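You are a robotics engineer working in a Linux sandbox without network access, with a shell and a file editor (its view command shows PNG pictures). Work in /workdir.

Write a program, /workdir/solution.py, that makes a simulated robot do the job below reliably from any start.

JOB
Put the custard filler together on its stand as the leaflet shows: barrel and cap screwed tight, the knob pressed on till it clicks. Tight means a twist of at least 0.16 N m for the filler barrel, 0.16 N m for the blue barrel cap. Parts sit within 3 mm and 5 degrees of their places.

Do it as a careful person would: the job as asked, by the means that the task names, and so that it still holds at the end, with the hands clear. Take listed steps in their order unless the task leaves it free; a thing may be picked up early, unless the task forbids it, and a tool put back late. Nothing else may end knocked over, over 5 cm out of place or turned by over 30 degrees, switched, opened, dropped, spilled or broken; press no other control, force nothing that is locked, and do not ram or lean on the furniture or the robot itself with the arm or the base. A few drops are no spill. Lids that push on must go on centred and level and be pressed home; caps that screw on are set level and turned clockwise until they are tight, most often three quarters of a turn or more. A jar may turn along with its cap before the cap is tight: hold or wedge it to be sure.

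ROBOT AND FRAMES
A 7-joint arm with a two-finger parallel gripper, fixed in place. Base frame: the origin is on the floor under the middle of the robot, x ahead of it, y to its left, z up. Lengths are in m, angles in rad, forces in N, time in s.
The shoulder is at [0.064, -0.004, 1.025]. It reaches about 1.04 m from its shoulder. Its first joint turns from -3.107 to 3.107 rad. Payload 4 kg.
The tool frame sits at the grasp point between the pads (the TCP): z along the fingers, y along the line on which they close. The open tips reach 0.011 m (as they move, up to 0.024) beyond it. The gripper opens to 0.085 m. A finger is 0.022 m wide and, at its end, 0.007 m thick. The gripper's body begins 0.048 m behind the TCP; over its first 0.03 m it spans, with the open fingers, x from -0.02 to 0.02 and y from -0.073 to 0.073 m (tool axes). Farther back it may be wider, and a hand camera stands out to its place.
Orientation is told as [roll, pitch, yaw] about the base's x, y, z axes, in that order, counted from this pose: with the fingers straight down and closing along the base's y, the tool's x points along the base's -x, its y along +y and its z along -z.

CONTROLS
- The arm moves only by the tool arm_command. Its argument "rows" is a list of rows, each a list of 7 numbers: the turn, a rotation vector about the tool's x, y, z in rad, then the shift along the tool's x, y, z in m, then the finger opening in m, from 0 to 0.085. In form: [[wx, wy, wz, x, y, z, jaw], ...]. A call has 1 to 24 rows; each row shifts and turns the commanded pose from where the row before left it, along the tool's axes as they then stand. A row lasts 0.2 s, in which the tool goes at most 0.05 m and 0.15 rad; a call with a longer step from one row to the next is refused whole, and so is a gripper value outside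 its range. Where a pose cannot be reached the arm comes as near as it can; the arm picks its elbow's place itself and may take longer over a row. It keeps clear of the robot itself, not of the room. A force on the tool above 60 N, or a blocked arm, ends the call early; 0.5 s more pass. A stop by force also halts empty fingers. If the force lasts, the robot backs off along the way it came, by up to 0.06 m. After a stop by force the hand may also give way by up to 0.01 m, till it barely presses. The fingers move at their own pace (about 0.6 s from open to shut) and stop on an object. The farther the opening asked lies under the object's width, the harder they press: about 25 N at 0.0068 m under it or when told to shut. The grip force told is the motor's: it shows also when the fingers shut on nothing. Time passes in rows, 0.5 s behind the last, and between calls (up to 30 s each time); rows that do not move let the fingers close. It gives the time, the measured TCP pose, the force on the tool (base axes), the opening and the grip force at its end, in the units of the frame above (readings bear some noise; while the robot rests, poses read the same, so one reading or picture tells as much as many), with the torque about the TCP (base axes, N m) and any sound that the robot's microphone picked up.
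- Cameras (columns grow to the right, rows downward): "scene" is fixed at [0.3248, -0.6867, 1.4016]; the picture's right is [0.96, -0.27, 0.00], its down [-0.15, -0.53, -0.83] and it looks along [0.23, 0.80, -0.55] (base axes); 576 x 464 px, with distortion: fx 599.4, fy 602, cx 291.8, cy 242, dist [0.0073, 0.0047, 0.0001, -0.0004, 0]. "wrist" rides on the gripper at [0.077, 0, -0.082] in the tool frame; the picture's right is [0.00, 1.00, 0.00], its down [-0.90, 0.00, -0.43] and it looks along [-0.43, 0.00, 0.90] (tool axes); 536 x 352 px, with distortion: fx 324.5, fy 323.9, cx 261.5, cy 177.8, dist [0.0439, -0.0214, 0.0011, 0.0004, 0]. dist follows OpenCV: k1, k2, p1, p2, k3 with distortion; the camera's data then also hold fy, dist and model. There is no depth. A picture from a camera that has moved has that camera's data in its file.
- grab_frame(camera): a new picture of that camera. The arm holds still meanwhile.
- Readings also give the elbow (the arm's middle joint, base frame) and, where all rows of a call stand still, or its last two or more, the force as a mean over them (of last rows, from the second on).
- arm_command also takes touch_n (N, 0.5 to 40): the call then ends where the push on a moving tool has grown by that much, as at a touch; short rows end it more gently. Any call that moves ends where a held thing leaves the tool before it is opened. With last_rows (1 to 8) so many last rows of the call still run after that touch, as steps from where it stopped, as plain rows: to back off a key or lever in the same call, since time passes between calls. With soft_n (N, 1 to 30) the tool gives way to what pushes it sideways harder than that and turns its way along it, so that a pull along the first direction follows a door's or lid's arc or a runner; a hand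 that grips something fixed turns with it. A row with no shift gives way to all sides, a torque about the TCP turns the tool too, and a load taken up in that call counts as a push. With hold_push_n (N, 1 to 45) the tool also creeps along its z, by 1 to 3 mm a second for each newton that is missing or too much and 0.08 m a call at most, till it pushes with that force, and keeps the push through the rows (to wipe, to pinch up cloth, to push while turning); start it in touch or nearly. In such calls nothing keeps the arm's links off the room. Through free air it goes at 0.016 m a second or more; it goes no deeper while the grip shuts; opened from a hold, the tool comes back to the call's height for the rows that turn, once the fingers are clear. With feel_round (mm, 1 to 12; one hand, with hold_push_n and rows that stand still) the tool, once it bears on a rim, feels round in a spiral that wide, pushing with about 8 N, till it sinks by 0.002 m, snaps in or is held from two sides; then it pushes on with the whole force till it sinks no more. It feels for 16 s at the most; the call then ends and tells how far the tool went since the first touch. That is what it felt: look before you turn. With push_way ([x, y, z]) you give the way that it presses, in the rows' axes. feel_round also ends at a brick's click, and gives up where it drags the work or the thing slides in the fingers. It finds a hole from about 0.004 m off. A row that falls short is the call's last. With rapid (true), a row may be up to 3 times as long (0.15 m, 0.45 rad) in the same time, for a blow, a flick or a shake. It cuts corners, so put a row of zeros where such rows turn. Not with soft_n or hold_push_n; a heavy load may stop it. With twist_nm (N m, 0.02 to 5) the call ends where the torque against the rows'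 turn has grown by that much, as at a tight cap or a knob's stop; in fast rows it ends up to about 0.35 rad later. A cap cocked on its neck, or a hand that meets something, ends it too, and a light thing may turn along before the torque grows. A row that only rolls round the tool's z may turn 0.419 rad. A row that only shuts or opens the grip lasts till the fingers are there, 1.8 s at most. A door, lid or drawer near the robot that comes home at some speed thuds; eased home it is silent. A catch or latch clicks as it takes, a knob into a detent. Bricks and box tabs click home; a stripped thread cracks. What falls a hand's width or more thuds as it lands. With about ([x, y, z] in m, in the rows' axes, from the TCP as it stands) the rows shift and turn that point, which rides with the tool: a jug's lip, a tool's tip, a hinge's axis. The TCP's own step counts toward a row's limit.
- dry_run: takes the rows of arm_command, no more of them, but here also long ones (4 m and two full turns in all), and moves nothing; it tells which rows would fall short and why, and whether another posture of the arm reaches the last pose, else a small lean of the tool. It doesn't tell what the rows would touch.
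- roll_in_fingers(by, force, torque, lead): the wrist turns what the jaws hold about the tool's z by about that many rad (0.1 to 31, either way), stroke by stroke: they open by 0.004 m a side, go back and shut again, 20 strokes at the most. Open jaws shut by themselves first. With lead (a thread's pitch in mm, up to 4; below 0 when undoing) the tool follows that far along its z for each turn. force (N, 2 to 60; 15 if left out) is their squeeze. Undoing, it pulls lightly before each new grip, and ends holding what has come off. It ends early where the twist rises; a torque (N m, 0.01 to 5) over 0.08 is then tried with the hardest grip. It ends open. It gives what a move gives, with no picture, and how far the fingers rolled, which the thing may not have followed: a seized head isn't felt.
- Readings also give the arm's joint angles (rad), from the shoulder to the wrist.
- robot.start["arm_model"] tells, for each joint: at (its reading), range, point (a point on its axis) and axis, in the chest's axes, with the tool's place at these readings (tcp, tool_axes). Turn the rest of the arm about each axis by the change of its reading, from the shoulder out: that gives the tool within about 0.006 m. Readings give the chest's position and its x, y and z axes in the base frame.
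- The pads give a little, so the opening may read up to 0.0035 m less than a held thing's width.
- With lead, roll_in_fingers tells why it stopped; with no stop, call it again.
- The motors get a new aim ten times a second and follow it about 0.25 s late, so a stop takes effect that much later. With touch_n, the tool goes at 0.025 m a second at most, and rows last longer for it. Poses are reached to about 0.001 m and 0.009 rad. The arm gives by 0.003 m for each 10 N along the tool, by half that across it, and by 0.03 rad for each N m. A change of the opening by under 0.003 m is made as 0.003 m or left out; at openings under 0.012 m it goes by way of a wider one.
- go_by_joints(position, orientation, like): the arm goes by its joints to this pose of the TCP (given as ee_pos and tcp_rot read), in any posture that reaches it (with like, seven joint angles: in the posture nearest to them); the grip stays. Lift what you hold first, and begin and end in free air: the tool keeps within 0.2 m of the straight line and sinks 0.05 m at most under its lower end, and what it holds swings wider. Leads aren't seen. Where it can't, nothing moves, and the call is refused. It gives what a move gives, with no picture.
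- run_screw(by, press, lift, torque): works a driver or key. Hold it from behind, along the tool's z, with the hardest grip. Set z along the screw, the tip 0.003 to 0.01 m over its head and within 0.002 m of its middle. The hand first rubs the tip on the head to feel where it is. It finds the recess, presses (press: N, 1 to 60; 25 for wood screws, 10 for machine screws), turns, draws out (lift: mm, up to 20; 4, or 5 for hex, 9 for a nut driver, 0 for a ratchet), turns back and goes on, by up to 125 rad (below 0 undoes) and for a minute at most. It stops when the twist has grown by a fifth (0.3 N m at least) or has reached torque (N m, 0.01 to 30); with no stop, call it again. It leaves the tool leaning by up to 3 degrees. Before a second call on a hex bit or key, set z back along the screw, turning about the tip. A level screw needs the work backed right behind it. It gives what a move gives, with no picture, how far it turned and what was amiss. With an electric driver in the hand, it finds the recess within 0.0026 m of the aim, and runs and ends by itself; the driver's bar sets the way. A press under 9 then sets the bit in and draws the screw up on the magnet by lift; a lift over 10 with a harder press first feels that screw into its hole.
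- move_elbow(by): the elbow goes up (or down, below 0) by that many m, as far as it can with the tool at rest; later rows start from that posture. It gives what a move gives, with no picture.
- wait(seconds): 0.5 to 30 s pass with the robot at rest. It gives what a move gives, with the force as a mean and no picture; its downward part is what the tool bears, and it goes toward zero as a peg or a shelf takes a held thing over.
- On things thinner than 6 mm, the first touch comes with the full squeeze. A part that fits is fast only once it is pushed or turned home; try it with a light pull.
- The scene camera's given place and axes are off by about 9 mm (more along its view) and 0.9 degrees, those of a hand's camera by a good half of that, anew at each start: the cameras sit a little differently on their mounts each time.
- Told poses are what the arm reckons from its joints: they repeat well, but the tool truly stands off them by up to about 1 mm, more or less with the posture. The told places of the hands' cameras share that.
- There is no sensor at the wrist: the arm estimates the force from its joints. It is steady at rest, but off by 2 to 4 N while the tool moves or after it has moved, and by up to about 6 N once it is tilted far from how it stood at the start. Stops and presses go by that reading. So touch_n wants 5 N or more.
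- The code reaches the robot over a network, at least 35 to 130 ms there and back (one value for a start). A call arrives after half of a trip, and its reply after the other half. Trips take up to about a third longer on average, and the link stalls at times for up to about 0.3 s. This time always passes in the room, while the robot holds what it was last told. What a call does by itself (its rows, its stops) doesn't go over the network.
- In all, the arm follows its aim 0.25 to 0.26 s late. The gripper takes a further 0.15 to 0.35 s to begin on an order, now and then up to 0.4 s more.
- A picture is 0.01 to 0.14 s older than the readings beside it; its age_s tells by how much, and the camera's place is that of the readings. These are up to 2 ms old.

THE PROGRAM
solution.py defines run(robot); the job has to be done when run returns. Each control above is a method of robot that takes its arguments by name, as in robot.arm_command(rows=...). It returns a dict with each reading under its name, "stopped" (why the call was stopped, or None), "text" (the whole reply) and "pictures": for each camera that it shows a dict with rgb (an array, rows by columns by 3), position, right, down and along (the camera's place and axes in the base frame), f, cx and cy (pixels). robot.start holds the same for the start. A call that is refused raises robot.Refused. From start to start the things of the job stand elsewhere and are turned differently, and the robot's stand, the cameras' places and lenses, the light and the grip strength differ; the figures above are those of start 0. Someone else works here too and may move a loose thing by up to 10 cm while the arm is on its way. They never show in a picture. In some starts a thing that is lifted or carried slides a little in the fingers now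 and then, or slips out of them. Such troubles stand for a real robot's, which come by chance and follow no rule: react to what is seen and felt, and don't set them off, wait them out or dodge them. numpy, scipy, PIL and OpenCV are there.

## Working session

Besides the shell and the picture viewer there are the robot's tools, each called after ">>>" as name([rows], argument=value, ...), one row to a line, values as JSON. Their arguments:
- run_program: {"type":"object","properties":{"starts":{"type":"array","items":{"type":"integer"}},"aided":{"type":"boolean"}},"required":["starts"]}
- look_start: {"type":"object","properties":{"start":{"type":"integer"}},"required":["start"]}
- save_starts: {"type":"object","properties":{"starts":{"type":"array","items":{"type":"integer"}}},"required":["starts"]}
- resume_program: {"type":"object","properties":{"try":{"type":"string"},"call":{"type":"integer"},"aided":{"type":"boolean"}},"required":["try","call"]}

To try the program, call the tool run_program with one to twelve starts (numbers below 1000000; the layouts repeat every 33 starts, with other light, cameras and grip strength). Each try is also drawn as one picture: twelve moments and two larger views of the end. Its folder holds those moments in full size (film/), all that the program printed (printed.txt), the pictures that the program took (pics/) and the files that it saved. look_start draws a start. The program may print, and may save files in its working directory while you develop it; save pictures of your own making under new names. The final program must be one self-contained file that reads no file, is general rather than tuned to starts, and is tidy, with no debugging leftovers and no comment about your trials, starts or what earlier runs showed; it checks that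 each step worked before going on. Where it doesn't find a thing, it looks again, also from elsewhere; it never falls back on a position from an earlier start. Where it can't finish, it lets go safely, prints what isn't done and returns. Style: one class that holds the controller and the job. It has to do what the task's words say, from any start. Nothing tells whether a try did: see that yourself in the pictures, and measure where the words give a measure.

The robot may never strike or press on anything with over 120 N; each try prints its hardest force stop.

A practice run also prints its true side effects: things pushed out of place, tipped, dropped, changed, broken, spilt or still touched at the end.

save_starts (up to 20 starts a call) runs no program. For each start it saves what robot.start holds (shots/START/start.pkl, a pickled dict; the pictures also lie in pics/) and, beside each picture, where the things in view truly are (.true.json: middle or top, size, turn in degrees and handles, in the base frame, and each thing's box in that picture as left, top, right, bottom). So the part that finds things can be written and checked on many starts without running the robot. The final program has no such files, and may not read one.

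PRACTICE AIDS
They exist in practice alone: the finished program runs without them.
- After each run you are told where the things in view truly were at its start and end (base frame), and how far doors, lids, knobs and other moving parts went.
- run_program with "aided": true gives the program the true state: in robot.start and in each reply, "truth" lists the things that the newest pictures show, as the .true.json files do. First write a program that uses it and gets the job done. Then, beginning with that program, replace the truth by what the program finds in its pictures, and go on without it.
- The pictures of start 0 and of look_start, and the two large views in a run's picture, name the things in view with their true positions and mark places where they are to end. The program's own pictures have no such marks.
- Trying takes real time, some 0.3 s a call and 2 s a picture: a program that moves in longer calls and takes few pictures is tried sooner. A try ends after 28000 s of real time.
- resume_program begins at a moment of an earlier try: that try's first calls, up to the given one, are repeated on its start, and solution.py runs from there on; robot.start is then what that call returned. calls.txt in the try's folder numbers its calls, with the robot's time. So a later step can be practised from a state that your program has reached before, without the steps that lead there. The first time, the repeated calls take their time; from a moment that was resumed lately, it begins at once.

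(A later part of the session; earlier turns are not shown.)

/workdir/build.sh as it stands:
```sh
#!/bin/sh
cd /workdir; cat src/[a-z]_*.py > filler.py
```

>>> run_program(starts=[1013,1014,1015,1016,1017,1018,1019,1020,1021,1022,1023,1024], aided=true)

```text
start 1013: the program ran to its end; ended at 830 s after 460 calls; force stops 0; side effects: none; picture: runs/031_start1013/film.png
truly, at the start (base frame, m): brass nozzle middle [0.549, -0.15, 0.833], turned -39.0 degrees; green strainer middle [0.687, 0.161, 0.813], turned -136.0 degrees; piston rod middle [0.634, -0.149, 0.869], turned 120.0 degrees; red stop collar middle [0.535, -0.227, 0.824], turned -15.0 degrees; filler barrel middle [0.524, 0.01, 0.833], turned -78.0 degrees; blue barrel cap middle [0.546, 0.109, 0.817], turned -156.0 degrees; black push knob middle [0.566, -0.292, 0.823], turned 118.0 degrees; filler stand middle [0.63, -0.02, 0.847], turned -90.0 degrees; yellow prep board middle [0.63, -0.02, 0.823], turned -90.0 degrees
truly, at the end (base frame, m): brass nozzle middle [0.631, -0.021, 0.875], turned 11.0 degrees; green strainer middle [0.632, -0.021, 0.899], turned -116.0 degrees; piston rod middle [0.631, -0.02, 0.969], turned 173.0 degrees; red stop collar middle [0.631, -0.02, 0.995], turned 35.0 degrees; filler barrel middle [0.631, -0.02, 0.923], turned -89.0 degrees; blue barrel cap middle [0.631, -0.02, 0.97], turned -132.0 degrees; black push knob middle [0.631, -0.02, 1.034], turned 178.0 degrees; filler stand middle [0.631, -0.02, 0.847], turned -90.0 degrees; yellow prep board middle [0.63, -0.02, 0.823], turned -90.0 degrees

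start 1014: the program ran to its end; ended at 868 s after 458 calls; force stops 0; side effects: none; picture: runs/031_start1014/film.png
truly, at the start (base frame, m): brass nozzle middle [0.63, 0.16, 0.836], turned -90.0 degrees; green strainer middle [0.486, 0.187, 0.813], turned 148.0 degrees; piston rod middle [0.638, -0.167, 0.869], turned 45.0 degrees; red stop collar middle [0.573, -0.105, 0.824], turned -103.0 degrees; filler barrel middle [0.58, 0.25, 0.833], turned -168.0 degrees; blue barrel cap middle [0.47, 0.024, 0.817], turned 137.0 degrees; black push knob middle [0.661, -0.246, 0.823], turned -97.0 degrees; filler stand middle [0.58, 0.03, 0.847], turned -90.0 degrees; yellow prep board middle [0.58, 0.03, 0.823], turned -90.0 degrees
truly, at the end (base frame, m): brass nozzle middle [0.58, 0.03, 0.875], turned 8.0 degrees; green strainer middle [0.58, 0.03, 0.899], turned -63.0 degrees; piston rod middle [0.58, 0.03, 0.969], turned -124.0 degrees; red stop collar middle [0.58, 0.03, 0.995], turned 78.0 degrees; filler barrel middle [0.58, 0.03, 0.923], turned 48.0 degrees; blue barrel cap middle [0.58, 0.03, 0.969], turned -103.0 degrees; black push knob middle [0.58, 0.03, 1.034], turned 12.0 degrees; filler stand middle [0.58, 0.03, 0.847], turned -90.0 degrees; yellow prep board middle [0.58, 0.03, 0.823], turned -90.0 degrees

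start 1015: the program ran to its end; ended at 1024 s after 585 calls; force stops 0; side effects: none; picture: runs/031_start1015/film.png
truly, at the start (base frame, m): brass nozzle middle [0.697, 0.234, 0.815], turned 176.0 degrees; green strainer middle [0.549, 0.085, 0.811], turned 151.0 degrees; piston rod middle [0.757, -0.441, 0.813], turned 176.0 degrees; red stop collar middle [0.565, -0.271, 0.824], turned 28.0 degrees; filler barrel middle [0.73, 0.114, 0.833], turned -114.0 degrees; blue barrel cap middle [0.554, -0.024, 0.816], turned 128.0 degrees; black push knob middle [0.633, -0.195, 0.823], turned -111.0 degrees; filler stand middle [0.68, -0.07, 0.847], turned -90.0 degrees; yellow prep board middle [0.68, -0.07, 0.823], turned -90.0 degrees
truly, at the end (base frame, m): brass nozzle middle [0.681, -0.07, 0.875], turned 150.0 degrees; green strainer middle [0.681, -0.071, 0.899], turned -148.0 degrees; piston rod middle [0.681, -0.07, 0.969], turned 97.0 degrees; red stop collar middle [0.681, -0.07, 0.995], turned -141.0 degrees; filler barrel middle [0.681, -0.07, 0.923], turned -74.0 degrees; blue barrel cap middle [0.681, -0.07, 0.969], turned -174.0 degrees; black push knob middle [0.681, -0.07, 1.034], turned -41.0 degrees; filler stand middle [0.681, -0.07, 0.847], turned -90.0 degrees; yellow prep board middle [0.68, -0.07, 0.823], turned -90.0 degrees

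start 1016: the program ran to its end; ended at 1004 s after 595 calls; force stops 0; side effects: none; picture: runs/031_start1016/film.png
truly, at the start (base frame, m): brass nozzle middle [0.589, 0.181, 0.833], turned 58.0 degrees; green strainer middle [0.568, 0.075, 0.813], turned 47.0 degrees; piston rod middle [0.693, 0.044, 0.869], turned -23.0 degrees; red stop collar middle [0.733, -0.377, 0.813], turned -176.0 degrees; filler barrel middle [0.731, 0.164, 0.833], turned -23.0 degrees; blue barrel cap middle [0.565, -0.038, 0.817], turned -141.0 degrees; black push knob middle [0.658, -0.204, 0.823], turned 149.0 degrees; filler stand middle [0.68, -0.07, 0.847], turned -90.0 degrees; yellow prep board middle [0.68, -0.07, 0.823], turned -90.0 degrees
truly, at the end (base frame, m): brass nozzle middle [0.681, -0.07, 0.875], turned -151.0 degrees; green strainer middle [0.681, -0.071, 0.899], turned -163.0 degrees; piston rod middle [0.681, -0.07, 0.969], turned 20.0 degrees; red stop collar middle [0.68, -0.07, 0.995], turned -43.0 degrees; filler barrel middle [0.681, -0.07, 0.923], turned -149.0 degrees; blue barrel cap middle [0.681, -0.07, 0.969], turned -20.0 degrees; black push knob middle [0.681, -0.07, 1.034], turned -141.0 degrees; filler stand middle [0.681, -0.07, 0.847], turned -90.0 degrees; yellow prep board middle [0.68, -0.07, 0.823], turned -90.0 degrees

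start 1017: the program ran to its end; ended at 873 s after 471 calls; force stops 0; side effects: none; picture: runs/031_start1017/film.png
truly, at the start (base frame, m): brass nozzle middle [0.437, 0.029, 0.814], turned 51.0 degrees; green strainer middle [0.496, 0.09, 0.813], turned 65.0 degrees; piston rod middle [0.479, -0.228, 0.869], turned 169.0 degrees; red stop collar middle [0.587, -0.301, 0.824], turned 30.0 degrees; filler barrel middle [0.567, 0.159, 0.833], turned -148.0 degrees; blue barrel cap middle [0.476, -0.087, 0.817], turned 110.0 degrees; black push knob middle [0.497, -0.3, 0.823], turned 36.0 degrees; filler stand middle [0.58, -0.07, 0.847], turned -90.0 degrees; yellow prep board middle [0.58, -0.07, 0.823], turned -90.0 degrees; filler leaflet middle [0.815, -0.07, 0.933], turned -90.0 degrees
truly, at the end (base frame, m): brass nozzle middle [0.58, -0.07, 0.875], turned 114.0 degrees; green strainer middle [0.58, -0.071, 0.899], turned -145.0 degrees; piston rod middle [0.581, -0.07, 0.969], turned 0.0 degrees; red stop collar middle [0.581, -0.07, 0.995], turned -140.0 degrees; filler barrel middle [0.58, -0.07, 0.923], turned -65.0 degrees; blue barrel cap middle [0.58, -0.07, 0.969], turned -151.0 degrees; black push knob middle [0.581, -0.07, 1.034], turned -133.0 degrees; filler stand middle [0.58, -0.07, 0.847], turned -90.0 degrees; yellow prep board middle [0.58, -0.07, 0.823], turned -90.0 degrees

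start 1018: the program ran to its end; ended at 854 s after 469 calls; force stops 0; side effects: none; picture: runs/031_start1018/film.png
truly, at the start (base frame, m): brass nozzle middle [0.479, 0.086, 0.833], turned -158.0 degrees; green strainer middle [0.526, 0.201, 0.813], turned -90.0 degrees; piston rod middle [0.631, -0.236, 0.869], turned -180.0 degrees; red stop collar middle [0.528, -0.221, 0.824], turned -133.0 degrees; filler barrel middle [0.559, 0.285, 0.833], turned -79.0 degrees; blue barrel cap middle [0.471, 0.307, 0.815], turned -77.0 degrees; black push knob middle [0.495, -0.127, 0.823], turned -45.0 degrees
truly, at the end (base frame, m): brass nozzle middle [0.58, 0.03, 0.875], turned 2.0 degrees; green strainer middle [0.581, 0.03, 0.899], turned 60.0 degrees; piston rod middle [0.58, 0.03, 0.969], turned 13.0 degrees; red stop collar middle [0.581, 0.03, 0.995], turned 67.0 degrees; filler barrel middle [0.581, 0.03, 0.923], turned 51.0 degrees; blue barrel cap middle [0.581, 0.03, 0.969], turned 47.0 degrees; black push knob middle [0.58, 0.03, 1.034], turned 145.0 degrees; filler stand middle [0.581, 0.03, 0.847], turned -90.0 degrees; yellow prep board middle [0.58, 0.03, 0.823], turned -90.0 degrees

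start 1019: the program ran to its end; ended at 954 s after 534 calls; force stops 0; side effects: none; picture: runs/031_start1019/film.png
truly, at the start (base frame, m): brass nozzle middle [0.573, -0.072, 0.833], turned -156.0 degrees; green strainer middle [0.593, 0.068, 0.813], turned 37.0 degrees; piston rod middle [0.629, -0.241, 0.869], turned 13.0 degrees; red stop collar middle [0.678, -0.343, 0.824], turned -165.0 degrees; filler barrel middle [0.73, 0.145, 0.857], turned -90.0 degrees; blue barrel cap middle [0.57, 0.153, 0.817], turned 106.0 degrees; black push knob middle [0.55, -0.154, 0.821], turned 49.0 degrees
truly, at the end (base frame, m): brass nozzle middle [0.681, -0.071, 0.875], turned -84.0 degrees; piston rod middle [0.681, -0.07, 0.969], turned 170.0 degrees; red stop collar middle [0.681, -0.07, 0.995], turned -45.0 degrees; filler barrel middle [0.681, -0.07, 0.923], turned 10.0 degrees; blue barrel cap middle [0.681, -0.07, 0.969], turned -109.0 degrees; black push knob middle [0.681, -0.07, 1.034], turned -2.0 degrees; filler stand middle [0.681, -0.07, 0.847], turned -90.0 degrees; yellow prep board middle [0.68, -0.07, 0.823], turned -90.0 degrees

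start 1020: the program ran to its end; ended at 863 s after 503 calls; force stops 0; side effects: none; picture: runs/031_start1020/film.png
truly, at the start (base frame, m): brass nozzle middle [0.439, -0.072, 0.833], turned 104.0 degrees; green strainer middle [0.418, -0.171, 0.813], turned -131.0 degrees; piston rod middle [0.506, -0.262, 0.869], turned 69.0 degrees; red stop collar middle [0.38, -0.313, 0.813], turned -91.0 degrees; filler barrel middle [0.601, 0.124, 0.833], turned -99.0 degrees; blue barrel cap middle [0.403, 0.118, 0.816], turned -20.0 degrees; black push knob middle [0.494, -0.334, 0.823], turned 83.0 degrees
truly, at the end (base frame, m): brass nozzle middle [0.531, -0.121, 0.875], turned 85.0 degrees; green strainer middle [0.532, -0.121, 0.899], turned -91.0 degrees; piston rod middle [0.53, -0.12, 0.969], turned 119.0 degrees; red stop collar middle [0.531, -0.12, 0.995], turned 154.0 degrees; filler barrel middle [0.531, -0.12, 0.923], turned 148.0 degrees; blue barrel cap middle [0.531, -0.12, 0.969], turned -100.0 degrees; black push knob middle [0.53, -0.12, 1.034], turned 143.0 degrees; filler stand middle [0.531, -0.12, 0.847], turned -90.0 degrees; yellow prep board middle [0.53, -0.12, 0.823], turned -90.0 degrees; filler leaflet middle [0.765, -0.12, 0.933], turned -90.0 degrees

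start 1021: the program ran to its end; ended at 947 s after 533 calls; force stops 0; side effects: none; picture: runs/031_start1021/film.png
truly, at the start (base frame, m): brass nozzle middle [0.603, 0.162, 0.833], turned -99.0 degrees; green strainer middle [0.517, 0.073, 0.813], turned 106.0 degrees; piston rod middle [0.563, -0.083, 0.869], turned 101.0 degrees; red stop collar middle [0.526, -0.169, 0.824], turned -157.0 degrees; filler barrel middle [0.653, 0.267, 0.833], turned -95.0 degrees; blue barrel cap middle [0.562, 0.231, 0.817], turned -178.0 degrees; black push knob middle [0.655, -0.089, 0.823], turned 33.0 degrees; filler stand middle [0.63, 0.03, 0.847], turned -90.0 degrees; yellow prep board middle [0.63, 0.03, 0.823], turned -90.0 degrees
truly, at the end (base frame, m): brass nozzle middle [0.631, 0.03, 0.875], turned 60.0 degrees; green strainer middle [0.632, 0.03, 0.899], turned -95.0 degrees; piston rod middle [0.631, 0.03, 0.969], turned -79.0 degrees; red stop collar middle [0.631, 0.03, 0.995], turned 32.0 degrees; filler barrel middle [0.631, 0.03, 0.923], turned -59.0 degrees; blue barrel cap middle [0.631, 0.03, 0.97], turned -23.0 degrees; black push knob middle [0.631, 0.03, 1.034], turned -148.0 degrees; filler stand middle [0.631, 0.03, 0.847], turned -90.0 degrees; yellow prep board middle [0.63, 0.03, 0.823], turned -90.0 degrees

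start 1022: the program ran to its end; ended at 1001 s after 589 calls; force stops 0; side effects: none; picture: runs/031_start1022/film.png
truly, at the start (base frame, m): brass nozzle middle [0.63, 0.11, 0.836], turned -90.0 degrees; green strainer middle [0.539, 0.091, 0.813], turned 12.0 degrees; piston rod middle [0.35, 0.054, 0.803], turned -109.0 degrees; red stop collar middle [0.489, -0.098, 0.824], turned -41.0 degrees; filler barrel middle [0.647, 0.227, 0.833], turned -102.0 degrees; blue barrel cap middle [0.509, 0.195, 0.817], turned 150.0 degrees; black push knob middle [0.449, -0.174, 0.82], turned -47.0 degrees; empty sachet middle [0.652, 0.36, 0.8], its own corners [[0.627, 0.401, 0.8], [0.63, 0.318, 0.8], [0.675, 0.321, 0.8], [0.674, 0.402, 0.8]], 100% lying open
truly, at the end (base frame, m): piston rod middle [0.581, -0.02, 0.969], turned -93.0 degrees; red stop collar middle [0.581, -0.021, 0.995], turned -82.0 degrees; filler barrel middle [0.581, -0.02, 0.923], turned -60.0 degrees; blue barrel cap middle [0.581, -0.02, 0.969], turned 160.0 degrees; black push knob middle [0.581, -0.02, 1.034], turned -115.0 degrees; filler stand middle [0.581, -0.02, 0.847], turned -90.0 degrees; yellow prep board middle [0.581, -0.02, 0.823], turned -90.0 degrees

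start 1023: the program ran to its end; ended at 895 s after 501 calls; force stops 0; side effects: none; picture: runs/031_start1023/film.png
truly, at the start (base frame, m): brass nozzle middle [0.485, 0.175, 0.814], turned 57.0 degrees; green strainer middle [0.676, 0.321, 0.811], turned -14.0 degrees; piston rod middle [0.595, -0.208, 0.869], turned 35.0 degrees; red stop collar middle [0.667, -0.282, 0.813], turned -178.0 degrees; filler barrel middle [0.509, 0.074, 0.833], turned -130.0 degrees; blue barrel cap middle [0.543, 0.317, 0.816], turned 35.0 degrees; black push knob middle [0.61, -0.084, 0.823], turned -8.0 degrees; filler stand middle [0.63, 0.03, 0.847], turned -90.0 degrees; yellow prep board middle [0.63, 0.03, 0.823], turned -90.0 degrees
truly, at the end (base frame, m): brass nozzle middle [0.631, 0.029, 0.875], turned -65.0 degrees; green strainer middle [0.632, 0.03, 0.899], turned -13.0 degrees; piston rod middle [0.631, 0.031, 0.969], turned -135.0 degrees; red stop collar middle [0.631, 0.03, 0.995], turned -126.0 degrees; filler barrel middle [0.631, 0.03, 0.923], turned -53.0 degrees; blue barrel cap middle [0.631, 0.03, 0.97], turned 19.0 degrees; black push knob middle [0.631, 0.031, 1.034], turned 172.0 degrees; filler stand middle [0.631, 0.03, 0.847], turned -90.0 degrees; yellow prep board middle [0.63, 0.03, 0.823], turned -90.0 degrees

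start 1024: the program ran to its end; ended at 1048 s after 608 calls; force stops 0; side effects: none; picture: runs/031_start1024/film.png
truly, at the start (base frame, m): brass nozzle middle [0.576, -0.084, 0.833], turned -120.0 degrees; green strainer middle [0.662, 0.066, 0.813], turned -175.0 degrees; piston rod middle [0.659, -0.288, 0.869], turned 158.0 degrees; red stop collar middle [0.53, -0.211, 0.813], turned -91.0 degrees; filler barrel middle [0.761, 0.204, 0.833], turned -70.0 degrees; blue barrel cap middle [0.646, 0.152, 0.817], turned -112.0 degrees; black push knob middle [0.65, -0.213, 0.823], turned -38.0 degrees; filler stand middle [0.68, -0.07, 0.847], turned -90.0 degrees; yellow prep board middle [0.68, -0.07, 0.823], turned -90.0 degrees
truly, at the end (base frame, m): brass nozzle middle [0.682, -0.07, 0.875], turned 50.0 degrees; green strainer middle [0.682, -0.07, 0.899], turned -20.0 degrees; piston rod middle [0.681, -0.07, 0.969], turned -72.0 degrees; red stop collar middle [0.681, -0.07, 0.995], turned -139.0 degrees; filler barrel middle [0.681, -0.07, 0.923], turned -180.0 degrees; blue barrel cap middle [0.681, -0.07, 0.969], turned 39.0 degrees; black push knob middle [0.681, -0.07, 1.034], turned 31.0 degrees; filler stand middle [0.681, -0.07, 0.847], turned -90.0 degrees; yellow prep board middle [0.68, -0.07, 0.823], turned -90.0 degrees
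```

```bash
cd /workdir && ./build.sh; cp filler.py solution.py; cp filler.py /tmp/solution_v2.py; for r in runs/031_*; do echo "== $r $(grep -h 'is tight' $r/log.txt | grep -o '[0-9.]* N m' | tr '\n' ' ') $(grep -c snap $r/log.txt) $(grep -c 'put together' $r/log.txt)"; grep -h "Setback\|Error\|Not done\|does not show" $r/log.txt | cut -c1-110 | uniq -c; done; python -m pyflakes solution.py 2>&1 | head; awk 'length>100' solution.py | wc -l; grep -n -i "open(\|pickle\|truth\|import \|TODO\|debug" solution.py; python - <<'E'
import ast,re
src=open('solution.py').read(); t=ast.parse(src)
names=[n.name for n in ast.walk(t) if isinstance(n,ast.FunctionDef)]+[x.id for n in t.body if isinstance(n,ast.Assign) for tg in n.targets for x in ast.walk(tg) if isinstance(x,ast.Name)]
print('unused:',[n for n in names if len(re.findall(r'\b'+n+r'\b',src))<2]); print([n.name for n in t.body if isinstance(n,ast.ClassDef)])
E
```

```text
== runs/031_start1013 0.33 N m 0.43 N m  1 1
== runs/031_start1014 0.38 N m 0.38 N m  1 1
== runs/031_start1015 0.35 N m 0.44 N m  1 1
      1 Setback: the barrel is no longer where it was.
== runs/031_start1016 0.38 N m 0.33 N m  1 1
      1 Setback: the knob slipped out of the fingers.
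== runs/031_start1017 0.38 N m 0.35 N m  1 1
== runs/031_start1018 0.38 N m 0.36 N m  1 1
== runs/031_start1019 0.42 N m 0.35 N m  1 1
      1 Setback: the nozzle is no longer where it was.
== runs/031_start1020 0.29 N m 0.32 N m  1 1
== runs/031_start1021 0.36 N m 0.34 N m  1 1
      1 Setback: the barrel is no longer where it was.
== runs/031_start1022 0.41 N m 0.31 N m  1 1
== runs/031_start1023 0.38 N m 0.28 N m  1 1
== runs/031_start1024 0.40 N m 0.39 N m  1 1
      1 Setback: the strainer cannot be put there as it is held.
python3.13: No module named pyflakes
0
10:import itertools
11:from functools import lru_cache
12:from types import SimpleNamespace
14:import cv2
15:import numpy as np
16:from scipy.optimize import least_squares
17:from scipy.spatial.transform import Rotation
unused: ['__init__']
['Filler']
```

>>> run_program(starts=[1025,1026,1027,1028,1029,1030,1031,1032,1033,1034,1035,1036])

```text
start 1025: the program ran to its end; ended at 974 s after 554 calls; force stops 0; side effects: none; picture: runs/032_start1025/film.png
truly, at the start (base frame, m): brass nozzle middle [0.534, 0.025, 0.814], turned -114.0 degrees; green strainer middle [0.682, 0.158, 0.813], turned 73.0 degrees; piston rod middle [0.563, -0.171, 0.869], turned 114.0 degrees; red stop collar middle [0.67, -0.279, 0.813], turned 10.0 degrees; filler barrel middle [0.57, 0.292, 0.833], turned -64.0 degrees; blue barrel cap middle [0.587, 0.185, 0.817], turned 124.0 degrees; black push knob middle [0.583, -0.044, 0.823], turned 98.0 degrees; filler stand middle [0.68, 0.03, 0.847], turned -90.0 degrees; yellow prep board middle [0.68, 0.03, 0.823], turned -90.0 degrees
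truly, at the end (base frame, m): brass nozzle middle [0.68, 0.03, 0.875], turned 146.0 degrees; green strainer middle [0.679, 0.029, 0.899], turned 163.0 degrees; piston rod middle [0.68, 0.03, 0.969], turned -68.0 degrees; red stop collar middle [0.68, 0.03, 0.995], turned 79.0 degrees; filler barrel middle [0.68, 0.03, 0.923], turned -59.0 degrees; blue barrel cap middle [0.68, 0.03, 0.969], turned -86.0 degrees; black push knob middle [0.68, 0.03, 1.034], turned 88.0 degrees; filler stand middle [0.68, 0.03, 0.847], turned -90.0 degrees; yellow prep board middle [0.68, 0.03, 0.823], turned -90.0 degrees
The barrel is tight: it stood a twist of 0.36 N m.
Setback: the cap is no longer where it was.
The cap is tight: it stood a twist of 0.33 N m.
The filler is put together.

start 1026: the program ran to its end; ended at 851 s after 472 calls; force stops 0; side effects: none; picture: runs/032_start1026/film.png
truly, at the start (base frame, m): brass nozzle middle [0.435, 0.188, 0.814], turned 171.0 degrees; green strainer middle [0.588, 0.148, 0.813], turned 127.0 degrees; piston rod middle [0.569, -0.199, 0.869], turned 158.0 degrees; red stop collar middle [0.462, 0.097, 0.824], turned -177.0 degrees; filler barrel middle [0.479, 0.037, 0.833], turned -98.0 degrees; blue barrel cap middle [0.592, 0.247, 0.817], turned 162.0 degrees; black push knob middle [0.645, -0.199, 0.823], turned 105.0 degrees; filler stand middle [0.58, 0.03, 0.847], turned -90.0 degrees; yellow prep board middle [0.58, 0.03, 0.823], turned -90.0 degrees; filler leaflet middle [0.815, 0.03, 0.933], turned -90.0 degrees
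truly, at the end (base frame, m): brass nozzle middle [0.581, 0.03, 0.875], turned -118.0 degrees; green strainer middle [0.582, 0.029, 0.899], turned 158.0 degrees; piston rod middle [0.581, 0.03, 0.969], turned -12.0 degrees; red stop collar middle [0.581, 0.03, 0.995], turned -4.0 degrees; filler barrel middle [0.581, 0.03, 0.923], turned 35.0 degrees; blue barrel cap middle [0.581, 0.03, 0.969], turned -49.0 degrees; black push knob middle [0.581, 0.03, 1.034], turned -66.0 degrees; filler stand middle [0.581, 0.03, 0.847], turned -90.0 degrees; yellow prep board middle [0.58, 0.03, 0.823], turned -90.0 degrees
The barrel is tight: it stood a twist of 0.41 N m.
The cap is tight: it stood a twist of 0.40 N m.
The filler is put together.

start 1027: the program ran to its end; ended at 912 s after 535 calls; force stops 0; side effects: none; picture: runs/032_start1027/film.png
truly, at the start (base frame, m): brass nozzle middle [0.633, 0.151, 0.833], turned 98.0 degrees; green strainer middle [0.45, 0.11, 0.811], turned -71.0 degrees; piston rod middle [0.467, 0.038, 0.869], turned -152.0 degrees; red stop collar middle [0.528, -0.291, 0.824], turned 40.0 degrees; filler barrel middle [0.621, 0.219, 0.833], turned -88.0 degrees; blue barrel cap middle [0.461, -0.095, 0.817], turned 25.0 degrees; black push knob middle [0.513, -0.225, 0.823], turned 16.0 degrees
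truly, at the end (base frame, m): brass nozzle middle [0.581, -0.02, 0.875], turned 119.0 degrees; green strainer middle [0.581, -0.021, 0.899], turned -129.0 degrees; piston rod middle [0.581, -0.02, 0.969], turned -122.0 degrees; red stop collar middle [0.581, -0.02, 0.995], turned 100.0 degrees; filler barrel middle [0.581, -0.02, 0.923], turned 139.0 degrees; blue barrel cap middle [0.581, -0.02, 0.969], turned 64.0 degrees; black push knob middle [0.581, -0.02, 1.034], turned 77.0 degrees; filler stand middle [0.581, -0.02, 0.847], turned -90.0 degrees; yellow prep board middle [0.58, -0.02, 0.823], turned -90.0 degrees
The barrel is tight: it stood a twist of 0.50 N m.
The cap is tight: it stood a twist of 0.42 N m.
The filler is put together.

start 1028: the program ran to its end; ended at 903 s after 519 calls; force stops 0; side effects: none; picture: runs/032_start1028/film.png
truly, at the start (base frame, m): brass nozzle middle [0.7, 0.099, 0.833], turned 10.0 degrees; green strainer middle [0.565, 0.107, 0.813], turned -100.0 degrees; piston rod middle [0.589, -0.202, 0.869], turned 93.0 degrees; red stop collar middle [0.578, -0.319, 0.824], turned 52.0 degrees; filler barrel middle [0.724, 0.2, 0.833], turned -22.0 degrees; blue barrel cap middle [0.63, 0.145, 0.817], turned -90.0 degrees; black push knob middle [0.547, -0.023, 0.82], turned -24.0 degrees
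truly, at the end (base frame, m): brass nozzle middle [0.68, -0.07, 0.875], turned 159.0 degrees; green strainer middle [0.68, -0.07, 0.899], turned -19.0 degrees; piston rod middle [0.681, -0.07, 0.969], turned -116.0 degrees; red stop collar middle [0.681, -0.07, 0.995], turned -118.0 degrees; filler barrel middle [0.681, -0.07, 0.923], turned 41.0 degrees; blue barrel cap middle [0.681, -0.07, 0.969], turned 53.0 degrees; black push knob middle [0.681, -0.07, 1.034], turned -86.0 degrees; filler stand middle [0.681, -0.07, 0.847], turned -90.0 degrees; yellow prep board middle [0.68, -0.07, 0.823], turned -90.0 degrees
The barrel is tight: it stood a twist of 0.37 N m.
The cap is tight: it stood a twist of 0.44 N m.
The filler is put together.

start 1029: the program ran to its end; ended at 850 s after 479 calls; force stops 0; side effects: none; picture: runs/032_start1029/film.png
truly, at the start (base frame, m): brass nozzle middle [0.646, 0.124, 0.833], turned 40.0 degrees; green strainer middle [0.554, 0.073, 0.812], turned 39.0 degrees; piston rod middle [0.727, -0.147, 0.869], turned -95.0 degrees; red stop collar middle [0.697, -0.263, 0.824], turned 146.0 degrees; filler barrel middle [0.721, 0.172, 0.833], turned -133.0 degrees; blue barrel cap middle [0.644, 0.266, 0.816], turned 144.0 degrees; black push knob middle [0.618, -0.293, 0.823], turned 73.0 degrees
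truly, at the end (base frame, m): brass nozzle middle [0.681, -0.021, 0.875], turned 63.0 degrees; green strainer middle [0.681, -0.021, 0.899], turned -14.0 degrees; piston rod middle [0.68, -0.021, 0.969], turned -104.0 degrees; red stop collar middle [0.681, -0.02, 0.995], turned 155.0 degrees; filler barrel middle [0.68, -0.02, 0.923], turned 149.0 degrees; blue barrel cap middle [0.68, -0.02, 0.969], turned -16.0 degrees; black push knob middle [0.68, -0.021, 1.034], turned -106.0 degrees; filler stand middle [0.68, -0.02, 0.847], turned -90.0 degrees; yellow prep board middle [0.68, -0.02, 0.823], turned -90.0 degrees
Setback: the strainer is not where it seemed to be.
The barrel is tight: it stood a twist of 0.55 N m.
The cap is tight: it stood a twist of 0.45 N m.
The filler is put together.

start 1030: the program ran to its end; ended at 958 s after 541 calls; force stops 0; side effects: none; picture: runs/032_start1030/film.png
truly, at the start (base frame, m): brass nozzle middle [0.712, 0.09, 0.833], turned -102.0 degrees; green strainer middle [0.62, 0.046, 0.813], turned -139.0 degrees; piston rod middle [0.622, -0.097, 0.869], turned 119.0 degrees; red stop collar middle [0.632, -0.252, 0.824], turned 78.0 degrees; filler barrel middle [0.763, 0.179, 0.833], turned -82.0 degrees; blue barrel cap middle [0.644, 0.203, 0.817], turned 7.0 degrees; black push knob middle [0.699, -0.224, 0.823], turned 61.0 degrees
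truly, at the end (base frame, m): brass nozzle middle [0.73, -0.02, 0.875], turned -92.0 degrees; green strainer middle [0.73, -0.02, 0.899], turned -107.0 degrees; piston rod middle [0.731, -0.02, 0.969], turned -170.0 degrees; red stop collar middle [0.731, -0.02, 0.995], turned -111.0 degrees; filler barrel middle [0.73, -0.02, 0.923], turned 59.0 degrees; blue barrel cap middle [0.73, -0.02, 0.97], turned 41.0 degrees; black push knob middle [0.731, -0.02, 1.034], turned -169.0 degrees; filler stand middle [0.73, -0.02, 0.847], turned -90.0 degrees
The barrel is tight: it stood a twist of 0.34 N m.
The cap is tight: it stood a twist of 0.29 N m.
Setback: the collar is no longer where it was.
The filler is put together.

start 1031: the program ran to its end; ended at 1045 s after 605 calls; force stops 0; side effects: none; picture: runs/032_start1031/film.png
truly, at the start (base frame, m): brass nozzle middle [0.717, 0.14, 0.833], turned 114.0 degrees; green strainer middle [0.573, -0.038, 0.813], turned -106.0 degrees; piston rod middle [0.584, 0.066, 0.869], turned -80.0 degrees; red stop collar middle [0.677, -0.258, 0.824], turned 100.0 degrees; filler barrel middle [0.721, 0.258, 0.833], turned -137.0 degrees; blue barrel cap middle [0.557, 0.154, 0.817], turned -9.0 degrees; black push knob middle [0.731, -0.182, 0.823], turned -52.0 degrees; filler stand middle [0.68, -0.02, 0.847], turned -90.0 degrees; yellow prep board middle [0.68, -0.02, 0.823], turned -90.0 degrees
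truly, at the end (base frame, m): brass nozzle middle [0.681, -0.02, 0.875], turned -79.0 degrees; green strainer middle [0.681, -0.02, 0.899], turned -86.0 degrees; piston rod middle [0.681, -0.021, 0.969], turned -50.0 degrees; red stop collar middle [0.681, -0.021, 0.995], turned 133.0 degrees; filler barrel middle [0.681, -0.02, 0.923], turned -85.0 degrees; blue barrel cap middle [0.681, -0.02, 0.969], turned -69.0 degrees; black push knob middle [0.681, -0.021, 1.034], turned 68.0 degrees; filler stand middle [0.681, -0.02, 0.847], turned -90.0 degrees; yellow prep board middle [0.68, -0.02, 0.823], turned -90.0 degrees
Setback: the nozzle slipped out of the fingers.
The barrel is tight: it stood a twist of 0.39 N m.
Setback: the piston slipped out of the fingers.
The cap is tight: it stood a twist of 0.39 N m.
The filler is put together.

start 1032: the program ran to its end; ended at 860 s after 475 calls; force stops 0; side effects: none; picture: runs/032_start1032/film.png
truly, at the start (base frame, m): brass nozzle middle [0.565, -0.034, 0.833], turned -126.0 degrees; green strainer middle [0.565, 0.133, 0.813], turned -129.0 degrees; piston rod middle [0.659, -0.116, 0.869], turned 24.0 degrees; red stop collar middle [0.732, -0.102, 0.824], turned 179.0 degrees; filler barrel middle [0.599, 0.226, 0.833], turned -42.0 degrees; blue barrel cap middle [0.634, 0.313, 0.817], turned -128.0 degrees; black push knob middle [0.644, -0.227, 0.823], turned -100.0 degrees
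truly, at the end (base frame, m): green strainer middle [0.68, 0.029, 0.899], turned 31.0 degrees; piston rod middle [0.681, 0.03, 0.969], turned -165.0 degrees; red stop collar middle [0.681, 0.03, 0.995], turned -34.0 degrees; filler barrel middle [0.68, 0.03, 0.923], turned -91.0 degrees; blue barrel cap middle [0.68, 0.03, 0.969], turned -146.0 degrees; black push knob middle [0.681, 0.03, 1.034], turned -30.0 degrees; filler stand middle [0.68, 0.03, 0.847], turned -90.0 degrees; yellow prep board middle [0.68, 0.03, 0.823], turned -90.0 degrees
The barrel is tight: it stood a twist of 0.40 N m.
The cap is tight: it stood a twist of 0.35 N m.
The filler is put together.

start 1033: the program ran to its end; ended at 917 s after 546 calls; force stops 0; side effects: none; picture: runs/032_start1033/film.png
truly, at the start (base frame, m): brass nozzle middle [0.563, 0.114, 0.833], turned 170.0 degrees; green strainer middle [0.52, 0.005, 0.813], turned -96.0 degrees; piston rod middle [0.62, -0.396, 0.813], turned 40.0 degrees; red stop collar middle [0.644, -0.207, 0.824], turned 149.0 degrees; filler barrel middle [0.671, 0.168, 0.833], turned -39.0 degrees; blue barrel cap middle [0.518, 0.189, 0.817], turned 4.0 degrees; black push knob middle [0.578, -0.143, 0.823], turned 165.0 degrees; filler stand middle [0.63, -0.02, 0.847], turned -90.0 degrees; yellow prep board middle [0.63, -0.02, 0.823], turned -90.0 degrees
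truly, at the end (base frame, m): brass nozzle middle [0.63, -0.02, 0.875], turned -170.0 degrees; green strainer middle [0.63, -0.02, 0.899], turned -66.0 degrees; piston rod middle [0.631, -0.02, 0.969], turned 40.0 degrees; red stop collar middle [0.63, -0.02, 0.995], turned -161.0 degrees; filler barrel middle [0.631, -0.02, 0.923], turned -89.0 degrees; blue barrel cap middle [0.631, -0.02, 0.969], turned 13.0 degrees; black push knob middle [0.631, -0.02, 1.034], turned -145.0 degrees; filler stand middle [0.631, -0.02, 0.847], turned -90.0 degrees; yellow prep board middle [0.63, -0.02, 0.823], turned -90.0 degrees
The barrel is tight: it stood a twist of 0.39 N m.
The cap is tight: it stood a twist of 0.38 N m.
The filler is put together.

start 1034: the program ran to its end; ended at 826 s after 467 calls; force stops 0; side effects: none; picture: runs/032_start1034/film.png
truly, at the start (base frame, m): brass nozzle middle [0.419, -0.109, 0.833], turned 135.0 degrees; green strainer middle [0.584, 0.304, 0.813], turned -174.0 degrees; piston rod middle [0.418, 0.134, 0.869], turned -158.0 degrees; red stop collar middle [0.477, -0.146, 0.824], turned -115.0 degrees; filler barrel middle [0.58, 0.245, 0.857], turned -90.0 degrees; blue barrel cap middle [0.45, 0.276, 0.817], turned 148.0 degrees; black push knob middle [0.498, -0.231, 0.823], turned 41.0 degrees; filler stand middle [0.53, 0.03, 0.847], turned -90.0 degrees; yellow prep board middle [0.53, 0.03, 0.823], turned -90.0 degrees; filler leaflet middle [0.765, 0.03, 0.933], turned -90.0 degrees
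truly, at the end (base frame, m): brass nozzle middle [0.531, 0.03, 0.875], turned -33.0 degrees; green strainer middle [0.532, 0.03, 0.899], turned -24.0 degrees; piston rod middle [0.53, 0.03, 0.969], turned -8.0 degrees; red stop collar middle [0.531, 0.03, 0.995], turned -40.0 degrees; filler barrel middle [0.531, 0.03, 0.923], turned 59.0 degrees; blue barrel cap middle [0.531, 0.03, 0.969], turned -73.0 degrees; black push knob middle [0.53, 0.03, 1.034], turned -119.0 degrees; filler stand middle [0.531, 0.03, 0.847], turned -90.0 degrees; yellow prep board middle [0.531, 0.03, 0.823], turned -90.0 degrees; filler leaflet middle [0.765, 0.03, 0.933], turned -90.0 degrees
The barrel is tight: it stood a twist of 0.37 N m.
The cap is tight: it stood a twist of 0.38 N m.
The filler is put together.

start 1035: the program ran to its end; ended at 855 s after 490 calls; force stops 0; side effects: none; picture: runs/032_start1035/film.png
truly, at the start (base frame, m): brass nozzle middle [0.501, 0.269, 0.825], turned -4.0 degrees; green strainer middle [0.501, 0.03, 0.811], turned 164.0 degrees; piston rod middle [0.522, -0.074, 0.869], turned -130.0 degrees; red stop collar middle [0.709, -0.237, 0.824], turned -168.0 degrees; filler barrel middle [0.639, 0.188, 0.833], turned -116.0 degrees; blue barrel cap middle [0.67, 0.32, 0.815], turned -10.0 degrees; black push knob middle [0.503, -0.162, 0.822], turned 26.0 degrees; filler stand middle [0.63, 0.03, 0.847], turned -90.0 degrees
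truly, at the end (base frame, m): brass nozzle middle [0.631, 0.03, 0.875], turned 85.0 degrees; green strainer middle [0.631, 0.03, 0.899], turned -127.0 degrees; piston rod middle [0.631, 0.03, 0.969], turned 51.0 degrees; red stop collar middle [0.631, 0.03, 0.995], turned -28.0 degrees; filler barrel middle [0.631, 0.03, 0.923], turned 51.0 degrees; blue barrel cap middle [0.631, 0.03, 0.97], turned -16.0 degrees; black push knob middle [0.631, 0.03, 1.034], turned 94.0 degrees; filler stand middle [0.631, 0.03, 0.847], turned -90.0 degrees; yellow prep board middle [0.63, 0.03, 0.823], turned -90.0 degrees
The barrel is tight: it stood a twist of 0.46 N m.
The cap is tight: it stood a twist of 0.34 N m.
The filler is put together.

start 1036: the program ran to its end; ended at 807 s after 467 calls; force stops 0; side effects: none; picture: runs/032_start1036/film.png
truly, at the start (base frame, m): brass nozzle middle [0.511, 0.196, 0.833], turned -75.0 degrees; green strainer middle [0.713, 0.224, 0.813], turned -105.0 degrees; piston rod middle [0.657, -0.145, 0.869], turned -54.0 degrees; red stop collar middle [0.715, -0.247, 0.824], turned 47.0 degrees; filler barrel middle [0.519, 0.11, 0.833], turned -68.0 degrees; blue barrel cap middle [0.603, 0.134, 0.817], turned -36.0 degrees; black push knob middle [0.52, -0.208, 0.823], turned -101.0 degrees; filler stand middle [0.63, -0.02, 0.847], turned -90.0 degrees; yellow prep board middle [0.63, -0.02, 0.823], turned -90.0 degrees
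truly, at the end (base frame, m): brass nozzle middle [0.631, -0.02, 0.875], turned -63.0 degrees; green strainer middle [0.632, -0.021, 0.899], turned -136.0 degrees; piston rod middle [0.631, -0.02, 0.969], turned -17.0 degrees; red stop collar middle [0.631, -0.02, 0.995], turned 27.0 degrees; filler barrel middle [0.631, -0.02, 0.923], turned -60.0 degrees; blue barrel cap middle [0.631, -0.02, 0.969], turned -28.0 degrees; black push knob middle [0.631, -0.02, 1.034], turned -51.0 degrees; filler stand middle [0.631, -0.02, 0.847], turned -90.0 degrees; yellow prep board middle [0.63, -0.02, 0.823], turned -90.0 degrees
The barrel is tight: it stood a twist of 0.50 N m.
The cap is tight: it stood a twist of 0.37 N m.
The filler is put together.
```

```bash
cd /workdir && cmp solution.py /tmp/solution_v2.py && echo final_unchanged; ls runs/032_start1032/film | tr '\n' ' '; python - <<'E'
import glob,cv2,numpy as np
P=sorted(glob.glob('runs/032_start1032/pics/*wrist.png')); print(len(P))
F=sorted(glob.glob('runs/032_start1032/film/*.png'))
ims=[cv2.resize(cv2.imread(p),(402,264)) for p in P[22:31]]
rows=[np.hstack(ims[i:i+3]) for i in (0,3,6)]
f=np.hstack([cv2.resize(cv2.imread(p)[60:360,140:480],(402,355),interpolation=cv2.INTER_CUBIC) for p in (F[0],F[5],F[-1])])
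cv2.imwrite('v/final1032.png',np.vstack(rows+[f]))
E
```

```text
final_unchanged
00_0s.png 01_28s.png 02_91s.png 03_116s.png 04_148s.png 05_183s.png 06_264s.png 07_327s.png 08_433s.png 09_537s.png 10_743s.png 11_860s.png 70
```

View /workdir/v/final1032.png

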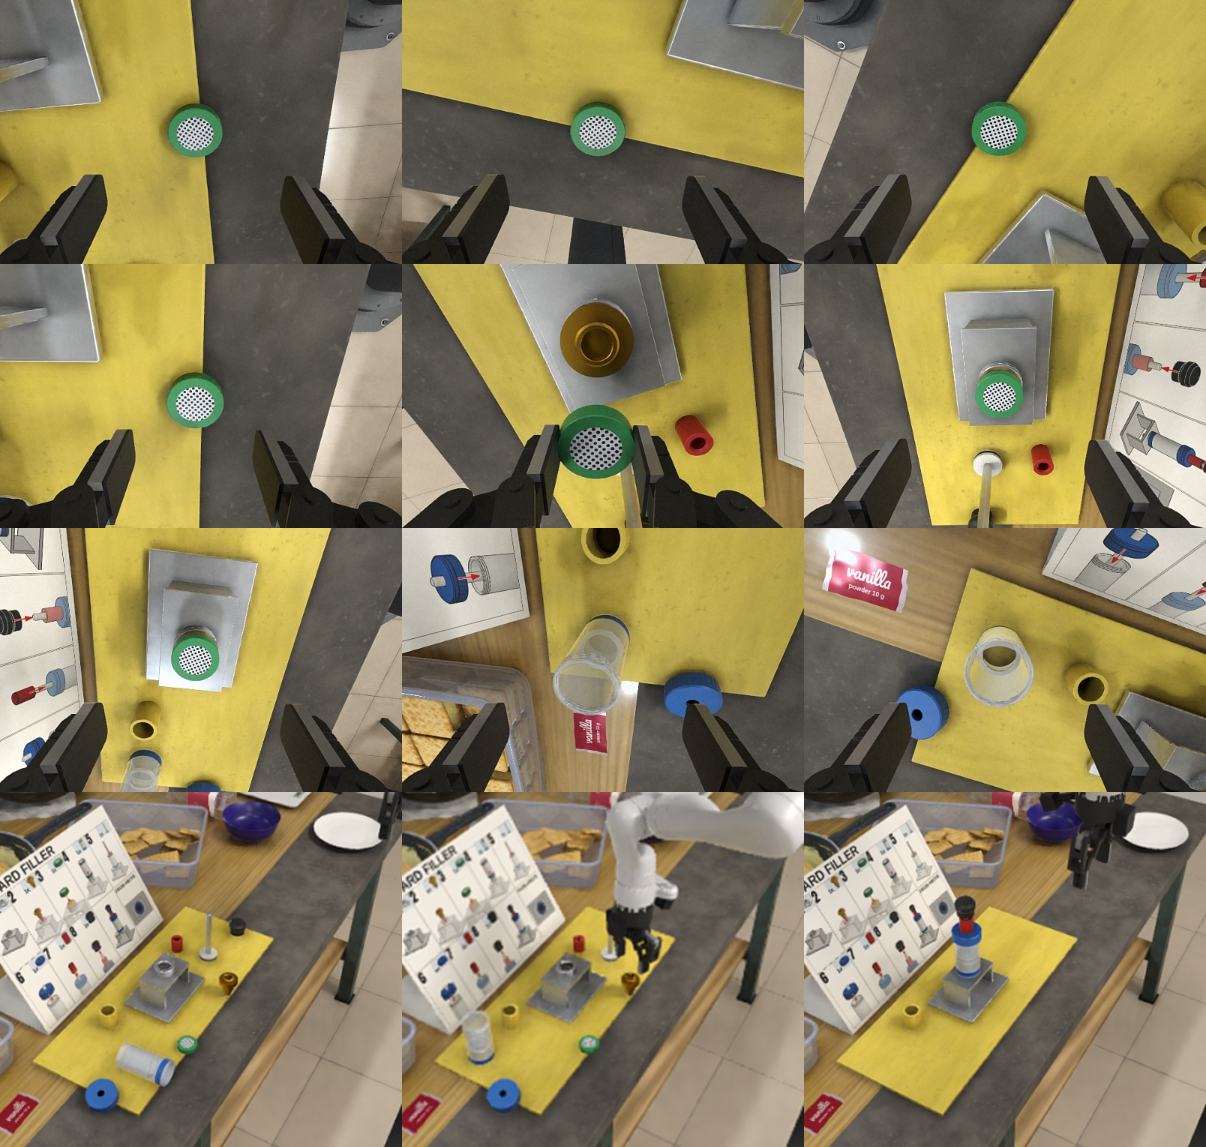

